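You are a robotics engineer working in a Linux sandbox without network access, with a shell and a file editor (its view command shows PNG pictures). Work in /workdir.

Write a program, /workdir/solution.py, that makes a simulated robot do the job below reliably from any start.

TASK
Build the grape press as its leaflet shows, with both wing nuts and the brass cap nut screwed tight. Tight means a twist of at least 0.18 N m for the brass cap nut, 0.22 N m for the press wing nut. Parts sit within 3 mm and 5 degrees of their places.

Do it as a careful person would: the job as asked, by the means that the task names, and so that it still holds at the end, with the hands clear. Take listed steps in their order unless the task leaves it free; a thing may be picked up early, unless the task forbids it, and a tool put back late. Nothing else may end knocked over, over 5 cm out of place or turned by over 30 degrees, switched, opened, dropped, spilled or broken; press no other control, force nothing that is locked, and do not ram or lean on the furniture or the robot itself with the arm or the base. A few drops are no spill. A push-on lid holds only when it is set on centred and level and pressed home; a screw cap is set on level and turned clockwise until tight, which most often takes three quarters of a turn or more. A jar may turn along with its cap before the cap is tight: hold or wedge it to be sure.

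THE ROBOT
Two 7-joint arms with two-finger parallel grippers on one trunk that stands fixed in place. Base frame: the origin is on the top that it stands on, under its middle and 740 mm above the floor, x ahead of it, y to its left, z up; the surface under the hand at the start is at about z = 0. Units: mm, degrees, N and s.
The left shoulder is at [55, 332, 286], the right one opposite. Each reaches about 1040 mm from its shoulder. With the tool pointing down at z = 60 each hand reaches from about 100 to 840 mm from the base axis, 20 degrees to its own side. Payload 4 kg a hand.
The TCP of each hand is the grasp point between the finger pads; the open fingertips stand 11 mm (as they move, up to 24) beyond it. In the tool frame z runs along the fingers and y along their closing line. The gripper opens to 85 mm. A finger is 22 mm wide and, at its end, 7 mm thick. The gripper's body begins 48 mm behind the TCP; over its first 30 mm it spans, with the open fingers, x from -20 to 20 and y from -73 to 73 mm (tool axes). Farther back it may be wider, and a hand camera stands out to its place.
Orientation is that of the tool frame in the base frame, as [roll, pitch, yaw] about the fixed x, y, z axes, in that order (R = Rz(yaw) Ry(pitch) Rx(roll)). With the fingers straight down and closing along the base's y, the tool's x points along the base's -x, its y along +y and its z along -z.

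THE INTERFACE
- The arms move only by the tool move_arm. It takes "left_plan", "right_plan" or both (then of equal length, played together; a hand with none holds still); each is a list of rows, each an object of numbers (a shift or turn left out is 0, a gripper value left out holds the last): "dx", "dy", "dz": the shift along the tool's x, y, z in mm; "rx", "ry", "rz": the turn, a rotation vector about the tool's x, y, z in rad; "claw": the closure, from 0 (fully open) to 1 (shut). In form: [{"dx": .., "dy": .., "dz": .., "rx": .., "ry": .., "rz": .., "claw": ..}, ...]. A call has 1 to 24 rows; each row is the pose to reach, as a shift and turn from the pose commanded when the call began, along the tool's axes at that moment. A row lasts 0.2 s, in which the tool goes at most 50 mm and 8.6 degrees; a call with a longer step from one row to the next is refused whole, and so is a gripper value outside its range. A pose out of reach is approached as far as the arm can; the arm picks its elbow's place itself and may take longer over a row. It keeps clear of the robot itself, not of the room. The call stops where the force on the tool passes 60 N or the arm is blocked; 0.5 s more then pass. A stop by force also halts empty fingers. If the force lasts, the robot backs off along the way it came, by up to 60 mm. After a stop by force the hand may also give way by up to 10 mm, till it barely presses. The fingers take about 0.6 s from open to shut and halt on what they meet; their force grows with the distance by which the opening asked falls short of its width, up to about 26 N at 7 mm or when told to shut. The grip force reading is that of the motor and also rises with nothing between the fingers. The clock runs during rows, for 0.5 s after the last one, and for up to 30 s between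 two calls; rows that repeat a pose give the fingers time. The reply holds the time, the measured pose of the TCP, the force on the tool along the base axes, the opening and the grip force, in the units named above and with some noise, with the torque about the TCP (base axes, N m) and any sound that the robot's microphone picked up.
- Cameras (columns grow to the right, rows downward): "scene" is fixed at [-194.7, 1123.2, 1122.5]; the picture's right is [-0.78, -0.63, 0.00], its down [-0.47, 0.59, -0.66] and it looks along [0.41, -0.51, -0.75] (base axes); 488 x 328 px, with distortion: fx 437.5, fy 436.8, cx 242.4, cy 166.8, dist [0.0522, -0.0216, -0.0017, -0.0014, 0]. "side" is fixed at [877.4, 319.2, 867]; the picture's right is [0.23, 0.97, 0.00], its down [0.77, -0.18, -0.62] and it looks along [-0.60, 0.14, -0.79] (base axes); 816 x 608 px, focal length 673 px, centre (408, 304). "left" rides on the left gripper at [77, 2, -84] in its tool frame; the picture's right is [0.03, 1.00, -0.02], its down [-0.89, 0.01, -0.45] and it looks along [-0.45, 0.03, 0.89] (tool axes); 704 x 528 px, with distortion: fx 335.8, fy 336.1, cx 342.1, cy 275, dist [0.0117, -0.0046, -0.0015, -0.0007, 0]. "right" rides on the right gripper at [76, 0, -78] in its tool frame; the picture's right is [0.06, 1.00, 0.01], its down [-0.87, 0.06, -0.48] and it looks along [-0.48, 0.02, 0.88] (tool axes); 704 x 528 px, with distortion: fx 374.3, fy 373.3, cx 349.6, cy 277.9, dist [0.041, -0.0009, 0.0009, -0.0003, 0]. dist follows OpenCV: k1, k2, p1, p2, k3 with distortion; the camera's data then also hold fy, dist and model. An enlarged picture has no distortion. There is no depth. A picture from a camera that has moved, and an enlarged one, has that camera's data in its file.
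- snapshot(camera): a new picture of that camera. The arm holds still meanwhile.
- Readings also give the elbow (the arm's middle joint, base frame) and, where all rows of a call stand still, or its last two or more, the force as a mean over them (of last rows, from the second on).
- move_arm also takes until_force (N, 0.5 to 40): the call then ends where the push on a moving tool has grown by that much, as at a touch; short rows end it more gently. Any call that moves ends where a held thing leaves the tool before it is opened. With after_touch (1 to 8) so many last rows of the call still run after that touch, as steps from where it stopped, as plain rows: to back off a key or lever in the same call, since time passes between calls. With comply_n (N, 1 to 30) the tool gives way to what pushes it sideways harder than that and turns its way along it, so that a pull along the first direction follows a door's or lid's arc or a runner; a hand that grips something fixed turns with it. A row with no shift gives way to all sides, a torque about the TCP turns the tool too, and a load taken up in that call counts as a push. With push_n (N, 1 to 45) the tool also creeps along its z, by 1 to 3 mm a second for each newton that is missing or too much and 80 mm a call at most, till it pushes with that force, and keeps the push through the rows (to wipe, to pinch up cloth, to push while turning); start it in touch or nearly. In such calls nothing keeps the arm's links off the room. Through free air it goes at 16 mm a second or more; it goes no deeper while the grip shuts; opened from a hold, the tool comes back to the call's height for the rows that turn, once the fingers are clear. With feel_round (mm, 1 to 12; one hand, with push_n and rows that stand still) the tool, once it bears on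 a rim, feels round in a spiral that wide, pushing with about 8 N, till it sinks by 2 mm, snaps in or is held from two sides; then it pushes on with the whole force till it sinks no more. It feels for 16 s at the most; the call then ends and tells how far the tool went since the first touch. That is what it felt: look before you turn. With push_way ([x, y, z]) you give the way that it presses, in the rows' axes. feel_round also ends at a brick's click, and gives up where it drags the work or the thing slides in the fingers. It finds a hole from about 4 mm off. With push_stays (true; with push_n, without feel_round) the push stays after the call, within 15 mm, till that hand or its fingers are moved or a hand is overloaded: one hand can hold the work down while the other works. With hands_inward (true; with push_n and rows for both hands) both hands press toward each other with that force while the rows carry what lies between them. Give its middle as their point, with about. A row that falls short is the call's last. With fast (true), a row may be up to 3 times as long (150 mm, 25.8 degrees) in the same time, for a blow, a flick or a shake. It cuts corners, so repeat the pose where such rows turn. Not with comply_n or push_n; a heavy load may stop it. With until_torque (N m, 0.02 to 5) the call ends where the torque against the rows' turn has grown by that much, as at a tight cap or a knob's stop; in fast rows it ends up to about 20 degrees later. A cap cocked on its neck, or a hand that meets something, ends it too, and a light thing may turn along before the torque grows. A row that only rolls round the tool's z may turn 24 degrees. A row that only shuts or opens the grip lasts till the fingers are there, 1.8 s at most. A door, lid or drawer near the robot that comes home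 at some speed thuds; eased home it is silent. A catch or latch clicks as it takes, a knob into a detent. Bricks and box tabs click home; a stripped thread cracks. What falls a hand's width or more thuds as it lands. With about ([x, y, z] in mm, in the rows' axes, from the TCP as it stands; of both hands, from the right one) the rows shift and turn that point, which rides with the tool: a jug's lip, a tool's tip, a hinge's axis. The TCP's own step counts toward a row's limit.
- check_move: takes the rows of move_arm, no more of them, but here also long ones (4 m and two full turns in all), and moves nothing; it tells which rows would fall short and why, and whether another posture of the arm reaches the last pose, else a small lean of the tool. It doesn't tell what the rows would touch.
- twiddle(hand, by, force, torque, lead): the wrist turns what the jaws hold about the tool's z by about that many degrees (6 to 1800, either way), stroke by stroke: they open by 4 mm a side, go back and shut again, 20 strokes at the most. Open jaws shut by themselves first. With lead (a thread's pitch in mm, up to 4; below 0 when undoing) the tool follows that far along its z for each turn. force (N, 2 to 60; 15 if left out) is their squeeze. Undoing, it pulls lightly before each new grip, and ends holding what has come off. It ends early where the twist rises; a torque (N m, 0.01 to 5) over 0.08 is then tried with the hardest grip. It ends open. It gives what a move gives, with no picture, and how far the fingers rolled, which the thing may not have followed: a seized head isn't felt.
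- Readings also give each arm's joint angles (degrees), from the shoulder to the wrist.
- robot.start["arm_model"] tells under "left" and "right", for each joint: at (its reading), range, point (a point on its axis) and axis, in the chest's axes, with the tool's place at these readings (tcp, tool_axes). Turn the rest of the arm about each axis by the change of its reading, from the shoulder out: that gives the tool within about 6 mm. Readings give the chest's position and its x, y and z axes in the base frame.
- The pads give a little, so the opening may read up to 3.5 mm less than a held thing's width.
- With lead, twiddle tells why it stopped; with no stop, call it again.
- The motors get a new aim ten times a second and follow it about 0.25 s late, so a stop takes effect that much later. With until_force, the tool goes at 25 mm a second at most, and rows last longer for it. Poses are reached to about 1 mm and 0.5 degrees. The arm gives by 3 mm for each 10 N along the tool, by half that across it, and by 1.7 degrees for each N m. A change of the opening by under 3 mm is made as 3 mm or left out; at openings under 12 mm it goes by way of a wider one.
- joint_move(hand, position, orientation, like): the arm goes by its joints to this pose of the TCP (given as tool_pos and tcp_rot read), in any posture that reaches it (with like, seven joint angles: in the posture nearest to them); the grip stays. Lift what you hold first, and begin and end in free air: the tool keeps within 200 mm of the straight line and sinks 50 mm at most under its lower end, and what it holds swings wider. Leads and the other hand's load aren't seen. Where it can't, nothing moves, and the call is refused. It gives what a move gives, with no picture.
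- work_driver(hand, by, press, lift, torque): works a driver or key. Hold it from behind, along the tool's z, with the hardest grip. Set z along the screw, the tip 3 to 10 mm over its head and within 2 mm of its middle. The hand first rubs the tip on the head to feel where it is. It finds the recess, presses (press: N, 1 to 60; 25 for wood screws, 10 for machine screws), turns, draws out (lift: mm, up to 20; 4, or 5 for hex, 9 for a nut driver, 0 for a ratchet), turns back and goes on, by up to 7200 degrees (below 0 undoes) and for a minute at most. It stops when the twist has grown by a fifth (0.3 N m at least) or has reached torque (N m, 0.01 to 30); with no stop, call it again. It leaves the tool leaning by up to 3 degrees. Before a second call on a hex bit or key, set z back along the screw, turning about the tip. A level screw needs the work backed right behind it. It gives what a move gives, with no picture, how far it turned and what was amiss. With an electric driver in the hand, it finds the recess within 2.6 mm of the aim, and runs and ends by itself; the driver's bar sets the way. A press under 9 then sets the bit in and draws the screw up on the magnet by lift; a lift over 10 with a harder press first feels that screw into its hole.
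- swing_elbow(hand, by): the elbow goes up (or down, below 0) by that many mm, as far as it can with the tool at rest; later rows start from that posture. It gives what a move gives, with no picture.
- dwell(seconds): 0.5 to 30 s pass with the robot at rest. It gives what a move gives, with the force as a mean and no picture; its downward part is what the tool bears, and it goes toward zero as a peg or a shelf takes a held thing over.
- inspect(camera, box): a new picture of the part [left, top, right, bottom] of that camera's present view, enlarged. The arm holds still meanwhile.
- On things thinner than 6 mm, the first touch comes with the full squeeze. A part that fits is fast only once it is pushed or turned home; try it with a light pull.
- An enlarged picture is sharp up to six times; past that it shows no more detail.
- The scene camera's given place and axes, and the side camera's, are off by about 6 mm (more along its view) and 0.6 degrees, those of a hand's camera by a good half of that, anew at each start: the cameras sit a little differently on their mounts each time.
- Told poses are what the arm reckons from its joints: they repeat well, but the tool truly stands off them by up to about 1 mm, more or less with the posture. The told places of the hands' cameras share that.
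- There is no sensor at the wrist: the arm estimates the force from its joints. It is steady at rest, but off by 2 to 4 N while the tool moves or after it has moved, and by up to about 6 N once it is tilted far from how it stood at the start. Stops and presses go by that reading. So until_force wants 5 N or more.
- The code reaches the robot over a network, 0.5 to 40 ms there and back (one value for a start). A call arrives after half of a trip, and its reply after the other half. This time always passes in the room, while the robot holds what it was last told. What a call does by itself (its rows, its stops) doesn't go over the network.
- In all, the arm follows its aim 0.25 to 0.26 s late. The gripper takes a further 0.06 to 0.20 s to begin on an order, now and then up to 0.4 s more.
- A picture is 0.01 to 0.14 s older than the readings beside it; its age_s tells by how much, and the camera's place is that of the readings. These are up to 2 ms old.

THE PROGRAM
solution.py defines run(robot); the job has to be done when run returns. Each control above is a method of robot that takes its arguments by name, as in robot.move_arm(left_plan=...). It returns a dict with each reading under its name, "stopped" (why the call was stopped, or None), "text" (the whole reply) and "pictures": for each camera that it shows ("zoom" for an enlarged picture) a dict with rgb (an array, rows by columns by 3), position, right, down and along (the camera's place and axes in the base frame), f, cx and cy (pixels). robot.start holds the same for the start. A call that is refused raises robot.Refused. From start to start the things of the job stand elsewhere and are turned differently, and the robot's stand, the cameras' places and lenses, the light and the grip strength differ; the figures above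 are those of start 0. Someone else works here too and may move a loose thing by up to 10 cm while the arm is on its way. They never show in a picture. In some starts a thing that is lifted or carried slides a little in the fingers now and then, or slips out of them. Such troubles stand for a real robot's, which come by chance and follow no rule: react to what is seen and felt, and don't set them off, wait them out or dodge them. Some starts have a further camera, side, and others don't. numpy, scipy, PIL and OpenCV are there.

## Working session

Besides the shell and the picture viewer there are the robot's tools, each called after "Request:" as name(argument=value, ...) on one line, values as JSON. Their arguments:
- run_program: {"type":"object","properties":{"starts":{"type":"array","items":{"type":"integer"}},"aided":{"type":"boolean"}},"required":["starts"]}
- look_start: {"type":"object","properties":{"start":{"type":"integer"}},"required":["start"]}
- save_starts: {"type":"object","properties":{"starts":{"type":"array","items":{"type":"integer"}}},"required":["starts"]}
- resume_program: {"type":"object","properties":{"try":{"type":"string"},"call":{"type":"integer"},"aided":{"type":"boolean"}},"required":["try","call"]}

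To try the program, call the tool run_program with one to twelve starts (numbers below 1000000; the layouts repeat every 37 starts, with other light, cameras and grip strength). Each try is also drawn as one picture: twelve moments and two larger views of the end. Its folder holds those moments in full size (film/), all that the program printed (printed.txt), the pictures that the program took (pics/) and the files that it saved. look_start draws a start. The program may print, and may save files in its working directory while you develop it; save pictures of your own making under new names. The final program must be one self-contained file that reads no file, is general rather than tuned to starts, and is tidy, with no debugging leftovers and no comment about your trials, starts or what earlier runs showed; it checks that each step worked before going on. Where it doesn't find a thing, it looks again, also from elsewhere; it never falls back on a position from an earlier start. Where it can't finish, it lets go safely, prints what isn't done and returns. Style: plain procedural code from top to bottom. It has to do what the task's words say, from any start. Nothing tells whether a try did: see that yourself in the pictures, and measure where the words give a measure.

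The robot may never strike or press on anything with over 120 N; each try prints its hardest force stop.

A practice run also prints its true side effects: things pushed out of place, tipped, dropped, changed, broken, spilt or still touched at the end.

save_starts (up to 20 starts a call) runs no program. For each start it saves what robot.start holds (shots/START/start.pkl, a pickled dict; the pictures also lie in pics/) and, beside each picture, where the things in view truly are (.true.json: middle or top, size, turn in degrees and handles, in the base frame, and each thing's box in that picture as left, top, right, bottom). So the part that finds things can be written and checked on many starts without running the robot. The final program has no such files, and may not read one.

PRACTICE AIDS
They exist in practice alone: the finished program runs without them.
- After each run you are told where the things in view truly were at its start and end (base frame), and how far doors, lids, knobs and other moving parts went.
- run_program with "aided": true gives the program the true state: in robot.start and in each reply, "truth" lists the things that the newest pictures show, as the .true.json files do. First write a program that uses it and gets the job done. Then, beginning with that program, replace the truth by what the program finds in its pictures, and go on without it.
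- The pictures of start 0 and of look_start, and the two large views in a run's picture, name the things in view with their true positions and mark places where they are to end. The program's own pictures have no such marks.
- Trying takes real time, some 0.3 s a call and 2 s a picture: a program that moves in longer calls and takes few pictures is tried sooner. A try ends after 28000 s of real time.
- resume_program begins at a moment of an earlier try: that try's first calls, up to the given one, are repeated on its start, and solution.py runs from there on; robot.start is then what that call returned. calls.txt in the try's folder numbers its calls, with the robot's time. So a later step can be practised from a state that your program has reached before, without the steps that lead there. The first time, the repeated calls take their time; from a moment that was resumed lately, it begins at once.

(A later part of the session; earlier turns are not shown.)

```bash
cd /workdir && cat src/f_survey.py
```

```text
# ---------------------------------------------------------------- finding things

class Stuck(Exception):
    """The job can't go on."""


LOOSE_PARTS = {"full rack": 1, "crossbar": 1, "hoop": 1, "strainer": 1, "handle": 1,
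               "wing nut": 2, "washer": 2, "cap nut": 1}
ON_TABLE = (5, 5, 0.7, 0.1, 0.1, 10)
AT_REST = (1.5, 1.5, 0.7, 0.3, 0.3, 2)
IN_RACK = (3, 3, 0.7, 1.5, 1.5, 8)
PERCHED = (4, 4, 4, 8, 8, 8)
MAP_CELL, MAP_SIDE = 3, 400


def placed_on(job, pose, seat):
    """The pose of a seat that is given at nominal size in the frame of another pose."""
    return sized(job, pose) @ seat @ inv(sized(job, np.eye(4)))


def resting(job, name, spot, pose):
    """A part's pose, shifted so that it rests on a spot."""
    points = apply(sized(job, pose), SHAPES[name].points)
    return shift(*spot[:2] - points.mean(0)[:2], spot[2] - points[:, 2].min()) @ pose


def lowest_of(job, name, pose):
    return apply(sized(job, pose), SHAPES[name].points)[:, 2].min()


def spot_under(job, name, pose):
    return np.r_[middle_of(job, name, pose)[:2], job.base.pose[2, 3]]


def lying(job, name, pose):
    """The nearest pose in which a part can rest on the bare table."""
    ups = [(turn(x=lean) @ turn(z=roll + yaw))[2, :3] for lean, roll in [(0, 0), *PARTS[name].falls]
           for yaw in range(0, 360, PARTS[name].period or 2)]
    up = max(ups, key=lambda up: up @ pose[2, :3])
    return resting(job, name, spot_under(job, name, pose), pose @ turn(*swing(up, pose[2, :3])))


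def upended(job, name, pose):
    return placed_on(job, pose, shift(z=SHAPES[name].points[:, 2].max()) @ turn(x=180))


def bodies(job, things=None, but=None):
    return [(SHAPES[thing.name], sized(job, thing.pose)) for thing in things or job.things if thing is not but]


def named(job, name):
    return [thing for thing in job.things if thing.name == name]


def leanings(pose, along=(0,)):
    """A stave's pose, and those when it tips against either wall of its pocket and by these angles along it."""
    return [pose @ shift(z=12) @ turn(x, y) @ shift(z=-12) for x in (0, -5, 5) for y in along]


def apart(a, b):
    return norm(a[:2, 3] - b[:2, 3])


def off_robot(hand, tool):
    """Whether a pose high over the table keeps the hand and the wrist well away from the robot's columns."""
    return all(norm((x, y) - SHOULDER[hand][:2]) > 190 and (x > 200 or y * SIDE[hand] > 450 and x > -100)
               for x, y, _ in apply(tool, [(0, 0, 0), (0, 0, -WRIST_TO_TCP)]))


def spots_round(centre, radius, spacing):
    steps = np.arange(-radius, radius + 1, spacing)
    spots = np.array([centre + (x, y, 0) for x in steps for y in steps if np.hypot(x, y) <= radius])
    return spots[spots[:, 0] > -110]


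def sweep(job, centre, radius):
    """Yields pictures, from places not used before, that together show the table round a point."""
    spots = spots_round(centre, radius, radius / 10)
    views = []
    for view in itertools.product(SIDE, range(-75, 111, 15), (300, 420, 540), range(-150, 151, 60)):
        hand, bearing, distance, twist = view
        tool = from_polar(hand, (bearing * SIDE[hand], distance, 400, 0, 0, twist))
        if off_robot(hand, tool) and view not in job.views_used[-30:]:
            views.append((view, tool, (abs(seen_at(job, hand, tool, spots) - (0.5, 0.31)) < (0.42, 0.23)).all(1)))
    wanted = 2 - norm(spots - centre, axis=1) / radius
    while True:
        view, tool, shown = max(views, key=lambda entry: wanted @ entry[2] * (1 if entry[0][0] == job.hand else 0.6))
        if wanted @ shown < 4:
            return
        wanted[shown] = 0
        job.views_used.append(view)
        visit(job, view[0], tool)
        width, height = job.cameras[view[0]].frame
        for left in (0, 0.375 * width):
            yield take_picture(job, view[0], (left, 0, left + 0.625 * width, 0.625 * height))


def view_radius(name):
    return max(60 if name == "stave" else 45, PARTS[name].radius + 20)


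def aim_of(picture, height):
    return shift(*on_plane(picture, np.array(picture.image.shape[1::-1]) / 2, height))


def views_of(job, hands, point, count):
    """Hands and tool poses that show a point: the steepest view first, then each as unlike the others as can be."""
    options = []
    leans = [np.eye(4)] + [turn(22 * np.cos(a), 22 * np.sin(a)) for a in np.arange(8) * np.pi / 4]
    for hand, lean, yaw, aside in itertools.product(hands, leans, range(0, 360, 40), (-0.45, 0, 0.45)):
        lens = job.cameras[hand].mount
        for depth in range(330, 750, 50):
            tool = shift(*point) @ lean @ turn(z=yaw) @ DOWN @ shift(*-apply(lens, depth * np.array([aside, -0.3, 1])))
            if tool[2, 3] > TRAVEL_HEIGHT and leeway(hand, tool) > 3 and off_robot(hand, tool):
                eye = (tool @ lens)[:3, 3] - point
                options.append(Record(view=(hand, tool), effort=norm(eye[:2]) + depth + 600 + 150 * (hand != job.hand),
                                      traits=np.r_[tool[:2, 0], 3 * tool[:2, 2], eye[:2] / 250, 2 * aside]))
                break
    chosen = sorted(options, key=lambda option: option.effort)[:1]
    while 0 < len(chosen) < min(count, len(options)):
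        gains = [min(norm(option.traits - other.traits) for other in chosen) / option.effort for option in options]
        chosen.append(options[np.argmax(gains)])
    return [option.view for option in chosen]


def find_base(job):
    """Finds the press's base roughly, starting where the scene camera points."""
    scene = camera_pose(job.robot.start["pictures"]["scene"])
    centre = scene[:3, 3] - scene[:3, 2] * scene[2, 3] / scene[2, 2]
    centre[:2] = np.clip(centre[:2], (200, -500), (450, 500))
    for picture in itertools.chain.from_iterable(sweep(job, centre, radius) for radius in (300, 400, 800)):
        for job.size in (0.95, 1.03):
            best = locate(job, picture, "base", aim_of(picture, 0), 330, 180, (20, 20, 25, 0.4, 0.4, 5), 2)[0]
            if best.score > PARTS["base"].sure and best.share > 0.6:
                eye = picture.pose[:3, 3]
                stretch = eye[2] / (eye[2] - best.pose[2, 3])
                job.size *= stretch
                job.base.pose = shift(*eye + (best.pose[:3, 3] - eye) * stretch) @ turn(z=yaw_of(best.pose))
                return
    raise Stuck("the base was not found")


def adjust(job, sightings):
    """Fits the base's pose, the kit's size and the cameras' mounts to the sightings, and tells the misfit."""
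    def unpack(values):
        mounts = {hand: nudged(job.cameras[hand].told, step) for hand, step in zip(SIDE, values[5:].reshape(2, 6))}
        return job.base.pose @ shift(*values[:3]) @ turn(z=values[3]), 1 + values[4] / 100, mounts

    def misfits(values):
        base, stretch, mounts = unpack(values)
        errors = [inv(tool) @ base @ inv(shift(*seen[:3, 3] * (stretch - 1)) @ seen) @ inv(mounts[hand])
                  for hand, tool, seen in sightings]
        return np.concatenate([np.r_[error[:3, 3] / 0.5, turn_of(error) / 0.07] for error in errors]
                              + [values[5:] / np.tile(np.repeat((6, 0.5), 3), 2)])

    solution = least_squares(misfits, np.zeros(17), loss="soft_l1")
    job.base.pose, stretch, mounts = unpack(solution.x)
    job.size *= stretch
    for hand in SIDE:
        job.cameras[hand].mount = mounts[hand]
    return np.median(abs(solution.fun))


def calibrate(job):
    """Looks at the base from many sides to learn its pose, the kit's size and how the hand cameras truly sit."""
    middle = apply(job.base.pose, (0, 0, 75))
    pictures = []
    for hand in sorted(SIDE, key=lambda hand: hand != job.hand):
        for _, tool in sorted(views_of(job, [hand], middle, 7), key=lambda view: posture(*view)[3]):
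            visit(job, hand, tool)
            pictures.append((hand, look(job, hand, middle, 150)))
    for heights in ((-15, 0, 15), (0,)):
        sightings = []
        for hand, picture in pictures:
            picture.pose = picture.tool @ job.cameras[hand].mount
            best = best_of(locate(job, picture, "base", shift(z=z) @ job.base.pose, 41, 3, (15, 15, 15, 1, 1, 3), 2)[0]
                           for z in heights)
            if best.score > PARTS["base"].sure:
                sightings.append((hand, picture.tool, inv(picture.pose) @ best.pose))
        if len(sightings) < 5:
            return False
        misfit = adjust(job, sightings)
    return misfit < 2


def add_to_map(job, layers, picture):
    """Adds up, seen from above: the number of views, the rise from table to paper colour, and the sharp edges."""
    corner, counts = job.base.pose[:3, 3] - np.array([1, 1, 0]) * MAP_SIDE * MAP_CELL / 2, (MAP_SIDE, MAP_SIDE)
    pale = cv2.medianBlur(picture.image @ np.float32([-1, 0, 2]), 5)
    pale, covered = plan_view(picture, pale, corner, MAP_CELL, counts)
    pale = cv2.morphologyEx(pale, cv2.MORPH_CLOSE, np.ones((5, 5)))
    rise = cv2.Sobel(pale, -1, 1, 0) + 1j * cv2.Sobel(pale, -1, 0, 1)
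    sharp = abs(edge_field(cv2.morphologyEx(picture.image, cv2.MORPH_CLOSE, np.ones((9, 9))))) > 0.005
    sharp = plan_view(picture, cv2.dilate(np.uint8(sharp), np.ones((15, 15))), corner + (0, 0, 20), MAP_CELL, counts)[0]
    layers += covered * np.array([covered, rise / (abs(rise) + 2), sharp])


def read_map(job, layers):
    """Finds the leaflet by its lower edge, which faces the base, and the patches where other things lie."""
    views, half = layers[0].real, MAP_SIDE // 2
    across, along = np.meshgrid(*[(np.arange(MAP_SIDE) - half) * MAP_CELL] * 2)
    edges = []
    for yaw in range(0, 360, 2):
        rise = (layers[1] * np.exp(-1j * np.radians(yaw))).real / (views + 0.5)
        rise = cv2.warpAffine(rise, cv2.getRotationMatrix2D((half, half), yaw, 1), rise.shape)
        rise = cv2.blur(rise, (3, 400 // MAP_CELL)) * (across > 130) * (np.hypot(across, along) < 450)
        edges.append((rise.max(), yaw, across.flat[rise.argmax()], along.flat[rise.argmax()]))
    _, yaw, x, y = max(edges)
    job.leaflet = shift(*job.base.pose[:3, 3]) @ turn(z=yaw) @ shift(x, y)
    busy = cv2.morphologyEx(np.uint8(layers[2].real > 0.55 * views), cv2.MORPH_CLOSE, np.ones((5, 5)))
    busy = cv2.morphologyEx(busy, cv2.MORPH_OPEN, cv2.getStructuringElement(cv2.MORPH_ELLIPSE, (21, 21)))[::3, ::3] > 0
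    job.clutter = job.base.pose[:3, 3] + np.dstack([across, along, 0 * along])[::3, ::3][busy]


def is_on(job, thing, pose, margin):
    """Whether a pose lies within a margin of a thing's footprint."""
    return (SHAPES[thing.name].footprint @ (*apply(inv(sized(job, thing.pose)), pose[:3, 3])[:2], 1)).max() < margin


def is_taken(job, pose, things):
    """Whether a sighting falls on the leaflet, the robot or one of these things."""
    x, y, _ = apply(inv(job.leaflet), pose[:3, 3])
    return (0 < x < 400 and abs(y) < 190 or norm(COLUMNS.points[:, :2] - pose[:2, 3], axis=1).min() < 5
            or any(is_on(job, thing, pose, 8) for thing in things))


def sightings_in(job, picture, name):
    count, share = (6, 0.95) if PARTS[name].radius < 65 else (2, 0.6)
    found = locate(job, picture, name, aim_of(picture, job.base.pose[2, 3]), 330, 180, ON_TABLE, count)
    return [sighting for sighting in found if sighting.score > PARTS[name].sure and sighting.share > share]


def survey(job):
    """Finds all the loose parts, and what else stands round the base. Its spout is reckoned with on both sides."""
    layers = np.zeros((3, MAP_SIDE, MAP_SIDE), complex)
    sightings = {name: [] for name in LOOSE_PARTS}
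    for radius in (480, 480, 560, 700):
        for picture in sweep(job, job.base.pose[:3, 3], radius):
            add_to_map(job, layers, picture)
            for name in LOOSE_PARTS:
                sightings[name] += sightings_in(job, picture, name)
        read_map(job, layers)
        job.things, missing = [job.base], []
        for name, count in LOOSE_PARTS.items():
            for sighting in sorted(sightings[name], key=lambda sighting: -sighting.score * sighting.share ** 0.3):
                in_range = apart(sighting.pose, job.base.pose) < radius + 60
                if count and in_range and not is_taken(job, sighting.pose, job.things):
                    job.things.append(Record(name=name, pose=sighting.pose, seat=None))
                    count -= 1
            missing += [name] * count
        if not missing:
            break
    else:
        raise Stuck("not found: " + ", ".join(missing))
    for thing in job.things:
        if PARTS[thing.name].radius > 40:
            job.clutter = job.clutter[norm(job.clutter - thing.pose[:3, 3], axis=1) > PARTS[thing.name].radius + 25]
    job.things += [Record(name="spout", pose=job.base.pose @ seat, seat=seat) for seat in (turn(), turn(z=180))]


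def find_staves(job):
    """Finds the rack and each stave on it. Wood on wood shows poorly, so several views have to agree."""
    rack = named(job, "full rack")[0]
    rack.name, best_score, pictures, guesses, staves = "rack", 0, [], [], []
    for hand, tool in views_of(job, SIDE, apply(rack.pose, (0, 0, 70)), 6):
        visit(job, hand, tool)
        picture = look(job, hand, apply(rack.pose, (0, 0, 70)), 135)
        pictures.append(picture)
        best = locate(job, picture, "full rack", rack.pose, 100, 180, ON_TABLE)[0]
        if best.score > best_score:
            rack.pose, best_score = best.pose, best.score
        screens = bodies(job)
        found = [fit(job, [picture], "stave", guess, IN_RACK, 1.5, screens)
                 for seat in RACK_SEATS for guess in leanings(placed_on(job, rack.pose, seat))]
        found += locate(job, picture, "stave", placed_on(job, rack.pose, shift(z=10)), 125, 12, IN_RACK, 25, screens)
        guesses += [sighting.pose for sighting in found if sighting.score > 0.2 and is_on(job, rack, sighting.pose, 3)]
        if len(pictures) < 3:
            continue
        agreed, staves = [fit(job, pictures, "stave", guess, IN_RACK, 1, screens) for guess in guesses], []
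        for sighting in sorted(agreed, key=lambda sighting: -sighting.score):
            if not any(is_on(job, stave, sighting.pose, 6) for stave in staves):
                staves.append(Record(name="stave", pose=sighting.pose, seat=None, score=sighting.score))
        if len(staves) >= 10 and staves[9].score > 0.24:
            break
    if len(staves) < 10:
        raise Stuck("not all staves were found")
    job.things += staves[:10]


def wipe_out(job, picture, things):
    """Wipes the edges of these things out of a picture."""
    known, screens = np.zeros((*picture.image.shape[:2], 2), np.float32), bodies(job, things)
    for thing in things:
        view = edges_in_view(job, picture, thing.name, thing.pose, screens)
        ends = [apply(sized(job, thing.pose), view.points + along * view.ways) for along in (-2, 2)]
        for a, b in zip(*project(picture, ends)):
            doubled = -np.exp(2j * np.angle((b - a) @ (1, 1j)))
            cv2.line(known, a.round().astype(int), b.round().astype(int), (doubled.real, doubled.imag), 5)
    picture.edges[(known * picture.edges[..., :2]).sum(2) > 0.85 * picture.edges[..., 2], :2] = 0


def fresh(job, name, sightings, others, count):
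    """The best sightings of a part, without those that fall on a better one or on one of the other things."""
    middles, kept = [middle_of(job, thing.name, thing.pose) for thing in others], []
    for sighting in sorted(sightings, key=lambda sighting: -sighting.score):
        middle = middle_of(job, name, sighting.pose)
        if (len(kept) < count and sighting.share > 0.45 and not is_taken(job, shift(*middle), [])
                and norm(middles - middle, axis=1).min() > 10
                and not any(is_near(sighting.pose, better.pose, 20, 20) for better in kept)):
            kept.append(sighting)
    return kept


def guesses_in(job, picture, name, spot, others):
    """The poses, upright or fallen over, that a picture suggests for a part near a spot of the table."""
    upright = locate(job, picture, name, shift(*spot), 220, 180, ON_TABLE, 12 if PARTS[name].radius < 65 else 2)
    yaws = np.arange(0, 360, 700 / norm(np.ptp(SHAPES[name].points, axis=0)))
    tumbles = PARTS[name].falls + PARTS[name].props
    poses = [resting(job, name, spot + (x, y, 0), turn(z=yaw) @ turn(x=lean) @ turn(z=roll))
             for x, y, yaw, (lean, roll) in itertools.product((-120, 0, 120), (-120, 0, 120), yaws, tumbles)]
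    fallen = sorted(slide_into_place(job, picture, name, poses, 70), key=lambda sighting: sighting.score)[-400:]
    fallen = [fit(job, [picture], name, sighting.pose, PERCHED, 2) for sighting in fallen]
    return [sighting.pose for sighting in fresh(job, name, upright, others, 3) + fresh(job, name, fallen, others, 6)]


def pictures_of(job, point, radius, count, known):
    """Pictures from several sides of what lies round a point, without the edges of the known things."""
    pictures = []
    for hand, tool in views_of(job, SIDE, point, count):
        visit(job, hand, tool)
        pictures.append(look(job, hand, point, radius))
        wipe_out(job, pictures[-1], known)
    return pictures


def settle(job, pictures, name, guess, heights, others):
    """The fit of a part on the table or, where that matches much better, on something at one of these heights.

    The pictures disagree by a millimetre or two, so each of them gives its score with a shift of its own."""
    ray, screens = pictures[0].pose[:3, 3] - middle_of(job, name, guess), bodies(job, others)
    level = fit(job, pictures, name, lying(job, name, guess), ON_TABLE, 2, screens)
    perched = best_of(fit(job, pictures, name, shift(*ray * z / ray[2]) @ guess, PERCHED, 2, screens) for z in heights)
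    perched = fit_round(job, pictures, name, perched.pose, (0.8, 0.8, 0.8, 5, 5, 5), screens)
    for sighting in (level, perched):
        singles = [fit(job, [picture], name, sighting.pose, AT_REST, 1, screens) for picture in pictures]
        scores, shares = np.transpose([(single.score, single.share) for single in singles])
        sighting.score = scores @ shares / max(shares.sum(), 1.5)
    sunk = job.base.pose[2, 3] - lowest_of(job, name, perched.pose)
    return perched if perched.score > level.score + 0.07 and sunk < 4 and name != "base" else level


def search(job, name, spot, others):
    """The likeliest places of a part near a spot, by what several wide views agree on; each as a list of poses."""
    pictures, sightings = pictures_of(job, spot + (0, 0, 20), 180, 4, others), []
    for index, picture in enumerate(pictures):
        sightings += [settle(job, pictures[index:] + pictures[:index], name, guess, range(0, 140, 10), others)
                      for guess in guesses_in(job, picture, name, spot, others)]
    places = []
    for sighting in fresh(job, name, [sighting for sighting in sightings if sighting.score > 0.25], others, 20):
        middle = middle_of(job, name, sighting.pose)
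        near = [poses for poses in places if norm(middle_of(job, name, poses[0]) - middle) < 20]
        if near:
            near[0].append(sighting.pose)
        else:
            places.append([sighting.pose] + [upended(job, name, sighting.pose)] * (PARTS[name].radius < 30))
    return places[:4]


def find_again(job, part, *places):
    """Looks for a part at these places, then in ever wider circles. Enlarged pictures have to bear out a find.

    A faint sighting at one of the places counts for more once the part has not turned up nearby."""
    def checked(candidates):
        for poses in candidates:
            if pictures := pictures_of(job, middle_of(job, name, poses[0]), view_radius(name), 3, others):
                yield best_of(settle(job, pictures, name, pose, (-3, 0, 3), others) for pose in poses)

    others = [thing for thing in job.things if thing is not part and (part is not job.base or thing.seat is None)]
    name, centre = part.name, spot_under(job, part.name, part.pose)
    spots = sorted(spots_round(centre, 540, 180), key=lambda spot: norm(spot - centre))
    expected, faint = itertools.tee(checked(leanings(place, (0, -8, 8, -16, 16)) for place in places))
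    near, far = (checked(poses for spot in some for poses in search(job, name, spot, others))
                 for some in (spots[:1], spots[1:]))
    for sightings, trust in ((expected, 1), (near, 1), (faint, 1.5), (far, 1)):
        for best in sightings:
            if trust * best.score > min(0.4, PARTS[name].sure + 0.08):
                reverse = PARTS[name].reversible and lean_of(best.pose) > 90
                pose = upended(job, name, best.pose) if reverse else best.pose
                part.pose = pose @ turn(z=180 * (abs(yaw_of(inv(part.pose) @ pose)) > 90))
                return
    raise Stuck(f"the {name} is lost")
```

```bash
cd /workdir && cat src/g_plan.py
```

```text
# ---------------------------------------------------------------- choosing grips

HOVER = 85
UNFIT = 1000
TILTS = (0, -10, 10, -20, 20, -32, 32, -40, 40, -48, 48, -56)


@functools.cache
def cloud(name):
    """Points all over a part, for keeping clear of it."""
    points = np.vstack([outline(SHAPES[name], np.array(eye))[0] for eye in ((1e4, 0, 0), (0, 1e4, 0))])
    return points[np.unique((points / 4).round(), axis=0, return_index=True)[1]]


def obstacles(job, but=None):
    """Points on all that a hand must keep clear of."""
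    leaflet = [(0.55 * z - 5, y, z) for z in range(0, 310, 12) for y in range(-228, 229, 12)]
    return np.vstack([COLUMNS.points, apply(job.leaflet, leaflet)]
                     + [apply(sized(job, thing.pose), cloud(thing.name)) for thing in job.things if thing is not but])


def clearance(tool, width, points):
    """The distance from the gripper to the nearest of the points that stand higher than its fingertips."""
    lowest = apply(tool, [(x, 0, fingertip(width)) for x in (-11, 11)])[:, 2].min()
    local = apply(inv(tool), points[points[:, 2] > lowest])
    local = local[(abs(local[:, :2]) < (125, 95)).all(1)]
    return min((local @ solid.planes[:, :3].T + solid.planes[:, 3]).max(1).min(initial=20)
               for solid in fingers(width).solids + WRIST_SOLIDS)


def is_hemmed_in(hand, tool, width):
    """Whether the arm would meet the other arm or the mast at a tool pose, or the gripper would on its way up."""
    shoulder, other = SHOULDER[hand][:2], SHOULDER[OTHER[hand]][:2]
    arm = np.linspace(shoulder, apply(tool, (0, 0, -WRIST_TO_TCP))[:2], 30)
    if norm(arm - other, axis=1).min() < 115 or norm(arm - (-110, 0), axis=1).min() < 110:
        return True
    points = COLUMNS.points[(norm(COLUMNS.points[:, :2] - tool[:2, 3], axis=1) < 250)
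                            & ((norm(COLUMNS.points[:, :2] - shoulder, axis=1) > 100) | (COLUMNS.points[:, 2] < 400))]
    polar = to_polar(hand, tool)
    return len(points) > 0 and any(clearance(from_polar(hand, raised(hand, polar, height)), width, points) < 0
                                   for height in np.linspace(150, TRAVEL_HEIGHT, 4))


def awkwardness(job, hand, tool, width, points, rise):
    """The cost of working at a tool pose, from which the hand must be able to back off and to rise."""
    lean = lean_of(tool @ DOWN)
    corners = [CAMERA_CORNER] + [(x, side * (width / 2 + 7), fingertip(width) - 6) for x in (-9, 9) for side in (-1, 1)]
    if lean > 59 or apply(tool, corners)[:, 2].min() < job.base.pose[2, 3] + 3:
        return UNFIT
    poses = [tool, tool @ shift(z=-HOVER), shift(z=rise) @ tool]
    if any(leeway(hand, pose, 172) < 0 for pose in poses):
        return UNFIT
    if lean > 35 and norm(points - apply(tool, (0, 0, -WRIST_TO_TCP)), axis=1).min() < 110:
        return UNFIT
    points = points[norm(points[:, :2] - tool[:2, 3], axis=1) < 130 + 2 * lean + points[:, 2]]
    gap = min(clearance(pose, width, points) for pose in poses + [tool @ shift(z=-HOVER / 2)])
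    if gap < -3 or is_hemmed_in(hand, poses[1], width):
        return UNFIT
    crowding = 20 - clearance(tool, width, np.vstack([job.clutter + (0, 0, z) for z in (20, 45)]))
    failures = sum(4 + 8 * (other == hand and is_near(pose, tool, 30, 25))
                   for other, pose in job.failed if norm((pose - tool)[:3, 3]) < 20)
    strain = max(0, *(15 - leeway(hand, pose) for pose in poses))
    tightness = 20 / gap - 1 if gap > 1 else 45 - 10 * gap
    return (lean / 15) ** 2 + (strain / 10) ** 2 + tightness + crowding * (1 + (lean / 22) ** 2) / 15 + failures


def top_at(points, spot):
    return points[norm((points - spot)[:, :2], axis=1) < 18, 2].max()


def grasp_at(job, place, frame, tilt, room, play, slant=0, risk=0):
    """A grasp, with the tool's pose in the part's frame before and after the pads have taken out its slant."""
    width = place.width * job.size
    inset = min(room / (np.cos(np.radians(tilt)) + abs(np.sin(np.radians(tilt)))), 13)
    corner = max(0, 11 - inset) * np.clip(tilt / 25, -1, 1)
    reach = turn(y=tilt) @ DOWN @ shift(-corner, 0, inset - fingertip(width))
    return Record(before=frame @ turn(x=-slant) @ reach, tool=frame @ reach, tilt=tilt, slant=slant,
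                  centre=frame[:3, 3], width=width, open=round(width + play), risk=risk + 2.5 * (14 - play))


def grasps(job, name, pose):
    """All the ways to take a part that stands upright."""
    for place, tilt, play in itertools.product(PARTS[name].grips, TILTS, (14, 6)):
        for axes in place.turns:
            yield grasp_at(job, place, shift(*place.centre * job.size) @ axes, tilt, place.room * job.size, play)


def rescues(job, name, pose):
    """All the ways to take a fallen part with a level closing line: as deep as may be, or else just by its top."""
    points = apply(sized(job, pose), cloud(name))
    floor = max(points[:, 2].min(), job.base.pose[2, 3])
    for place in PARTS[name].grips + PARTS[name].rescues:
        centre = apply(sized(job, pose), place.centre)
        lever = norm((centre - middle_of(job, name, pose))[:2])
        for axes, tilt in itertools.product(place.turns, TILTS):
            x, y, z, _ = (pose @ axes)[2]
            frame = shift(*place.centre * job.size) @ axes @ turn(y=np.degrees(np.arctan2(x, z)))
            slant = np.degrees(np.arctan2(y, np.hypot(x, z)))
            depths = (floor + 0.5, 14, 0), (floor + 0.5, 6, 0), (top_at(points, centre) - 5, 8, 10 + 2 * abs(tilt))
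            for level, play, risk in depths if abs(slant) < 30 else ():
                risk += abs(slant) / 10 + lever / 2
                grasp = grasp_at(job, place, frame, tilt, centre[2] - level, play, slant, risk)
                if PARTS[name].radius < 30 or clearance(pose @ grasp.before, grasp.open, points) > 0:
                    yield grasp


def presses(job, name, pose):
    """The ways to set the shut fingertips on the top of a part, in the form of grasps."""
    points = apply(sized(job, pose), cloud(name))
    centres = np.unique([place.centre for place in PARTS[name].grips + PARTS[name].rescues], axis=0)
    for centre in apply(sized(job, pose), centres):
        top = shift(*centre[:2], top_at(points, centre))
        for yaw, tilt in itertools.product(ANY_YAW, TILTS):
            tool = inv(pose) @ top @ turn(z=yaw) @ turn(y=tilt) @ DOWN @ shift(-11 * np.sign(tilt), 0, -fingertip(0))
            yield Record(before=tool, tool=tool, tilt=tilt, risk=norm(centre - points.mean(0)) / 10, width=0, open=0)


def is_started(part, goal):
    """Whether a part that fastens has begun to go onto its seat, so that it must not be lifted."""
    return (part.name == "hoop" or "nut" in part.name) and is_near(part.pose, goal, 16, 360)


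def best_plan(job, part, source, goals, seat=None, ways=grasps):
    """The least awkward hand and grasp that take a part from a pose to one of the goals.

    On its seat a nut needs room to turn. A tilt that brings the camera low spoils the view."""
    points, screwed = obstacles(job, but=part), seat is not None and "nut" in part.name

    def least_cost(grasp):
        return grasp.risk + (grasp.tilt / 15) ** 2

    def cost_at(hand, tool, width, rise):
        key = id(part), hand, (tool.round(2) + 0).tobytes(), width, rise
        if key not in job.costs:
            job.costs[key] = awkwardness(job, hand, tool, width, points, rise)
        return job.costs[key]

    best = Record(cost=UNFIT, part=part)
    for grasp, hand in itertools.product(sorted(ways(job, part.name, source), key=least_cost), SIDE):
        if screwed and (grasp.tilt or grasp.width > 35) or least_cost(grasp) > best.cost:
            continue
        taking = (cost_at(hand, source @ grasp.before, grasp.open, 40 * (ways is not presses)) + grasp.risk
                  + 0.3 * (hand != job.hand) + max(0, grasp.tilt - 20) * (0.3 if seat is None else 1))
        for goal in goals:
            if taking < best.cost:
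                tools = [goal @ turn(z=-angle) @ grasp.tool for angle in range(0, 201 if screwed else 1, 40)]
                cost = taking + max(cost_at(hand, tool, grasp.open, PARTS[part.name].hover) for tool in tools)
                if cost < best.cost:
                    best = Record(cost=cost, part=part, hand=hand, grasp=grasp, source=source, goal=goal, seat=seat)
    return best


def cheapest(plans):
    return min(plans, key=lambda plan: plan.cost)


def dearer(plan, extra):
    return Record(**vars(plan) | {"cost": plan.cost + extra})


def table_bounds(job):
    """The lines round the area that is surely table."""
    spots = [middle_of(job, thing.name, thing.pose) for thing in job.things] + [job.leaflet[:3, 3], *SHOULDER.values()]
    return ConvexHull(np.array(spots)[:, :2]).equations


def free_spots(job, part, goal):
    """Spots to set a part down between the hand that is nearest to it and the hand that is nearest to its goal."""
    points, bounds = np.vstack([obstacles(job, but=part), job.clutter]), table_bounds(job)
    shoulders = [min(SHOULDER.values(), key=lambda shoulder: norm(shoulder[:2] - pose[:2, 3]))
                 for pose in (part.pose, goal)]

    def cost(spot):
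        room = norm(points[:, :2] - spot[:2], axis=1).min() - PARTS[part.name].radius
        stretch = max(abs(norm(shoulder[:2] - spot[:2]) - 480) for shoulder in shoulders)
        return UNFIT if room < 15 or (bounds @ (*spot[:2], 1)).max() > 0 else (stretch / 130) ** 4 + 60 / room

    spots = []
    for spot in sorted(spots_round(job.base.pose[:3, 3], 500, 25), key=cost):
        if len(spots) < 10 and cost(spot) < UNFIT and all(norm(spot - other) > 85 for other in spots):
            spots.append(spot)
    return spots


def drag_plan(job, part):
    """How to drag a part that can't be gripped over the bare table, to where it has more room."""
    own, bounds = apply(sized(job, part.pose), cloud(part.name)), table_bounds(job)
    points = np.vstack([obstacles(job, but=part), job.clutter + (0, 0, 6)])
    tree = KDTree(points[points[:, 2] > own[:, 2].min() + 4])

    def cost(pull):
        way, end = np.linspace(own + 4 * pull / norm(pull), own + pull, 30), own.mean(0) + pull
        if tree.query(way)[0].min() < 2.5 or own[:, 2].min() > job.base.pose[2, 3] + 5:
            return UNFIT
        return 60 + 500 / (norm((tree.data - end)[:, :2], axis=1).min() + 5) + max(0, *bounds @ (*end[:2], 1))

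    pulls = sorted([apply(turn(z=yaw), (length, 0, 0)) for yaw in ANY_YAW for length in (12, 50, 100)], key=cost)
    return cheapest(dearer(best_plan(job, part, part.pose, [shift(*pull) @ part.pose], ways=presses), cost(pull))
                    for pull in pulls[:5])


def righting_plan(job, part, goal):
    """How to stand a fallen part up, or to lay it where that can be done. A squat part tips the last bit by itself."""
    def places(pose):
        pose = resting(job, part.name, np.zeros(3), pose)
        return [shift(*spot) @ turn(z=yaw) @ pose for spot in spots for yaw in ANY_YAW]

    def righting(pose):
        share = {"stave": 1, "handle": 0.47}.get(part.name, min(0.74, 92 / lean_of(pose)))
        return best_plan(job, part, pose, places(turn(*swing(pose[:3, 2], (0, 0, 1)) * share) @ pose), ways=rescues)

    spots = free_spots(job, part, goal)
    sources = [part.pose] + [upended(job, part.name, part.pose)] * PARTS[part.name].reversible
    best = cheapest(map(righting, sources))
    if best.cost < 55 or best_plan(job, part, part.pose, [part.pose], ways=rescues).cost >= UNFIT:
        return best
    relays = [place for place in places(part.pose)[:90] if righting(place).cost < 45]
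    return cheapest([best, dearer(best_plan(job, part, part.pose, relays, ways=rescues), 45)])


def likenesses(name, pose, free=False):
    """The poses that are as good as this one for a part; a free one may have any turn."""
    return [pose @ turn(z=yaw) for yaw in (ANY_YAW if free or not PARTS[name].period else (0, 180))]


def with_relay(job, best, parts, goals, seat):
    """The plan, or a better one that first sets one of the parts down where another hand or grip can take it."""
    for part in sorted(parts, key=lambda part: part is not best.part):
        for spot in free_spots(job, part, goals[0])[:5] if best.cost > 16 else []:
            for place in [shift(*spot) @ turn(z=yaw) for yaw in range(0, max(PARTS[part.name].period, 1), 45)]:
                onward = best_plan(job, part, place, goals, seat).cost + 8
                if onward < best.cost:
                    relay = best_plan(job, part, part.pose, likenesses(part.name, place))
                    best = cheapest([best, dearer(relay, onward)])
    return best


def fitting_plan(job, parts, goals, seat):
    """How to bring one of these upright parts to a seat. Those that stand in the way of others come first."""
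    def urgency(part):
        gaps = [apart(part.pose, other.pose) for other in parts if other is not part]
        return min(*gaps, apart(part.pose, job.base.pose) - 90, 35)

    plans = []
    for part in sorted(parts, key=urgency):
        plans.append(best_plan(job, part, part.pose, goals, seat))
        if plans[-1].cost < 7:
            break
    return with_relay(job, cheapest(plans), parts, goals, seat)


def plan_for(job, name, seat):
    """How to bring a loose part to a seat, or a step nearer. A fallen part comes first, unless it is hard to reach."""
    def or_drag(plan):
        return plan if plan.cost < 70 else cheapest([plan, drag_plan(job, plan.part)])

    goal, job.costs = placed_on(job, job.base.pose, seat), {}
    goals, loose = likenesses(name, goal, "nut" in name), [thing for thing in named(job, name) if thing.seat is None]
    loose = [part for part in loose if is_on(job, job.base, shift(*middle_of(job, name, part.pose)), 0)] or loose
    plans = [or_drag(righting_plan(job, part, goal)) for part in loose if is_fallen(part.pose)]
    upright = [part for part in loose if not is_fallen(part.pose)]
    if not upright or any(plan.cost < 90 for plan in plans):
        return cheapest(plans)
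    for part in upright:
        if is_started(part, goal):
            ends = [end for end in goals if "nut" in name or is_near(end, part.pose, 16, 95)]
            return best_plan(job, part, part.pose, ends, seat)
    return cheapest(plans + [or_drag(fitting_plan(job, upright, goals, seat))])
```

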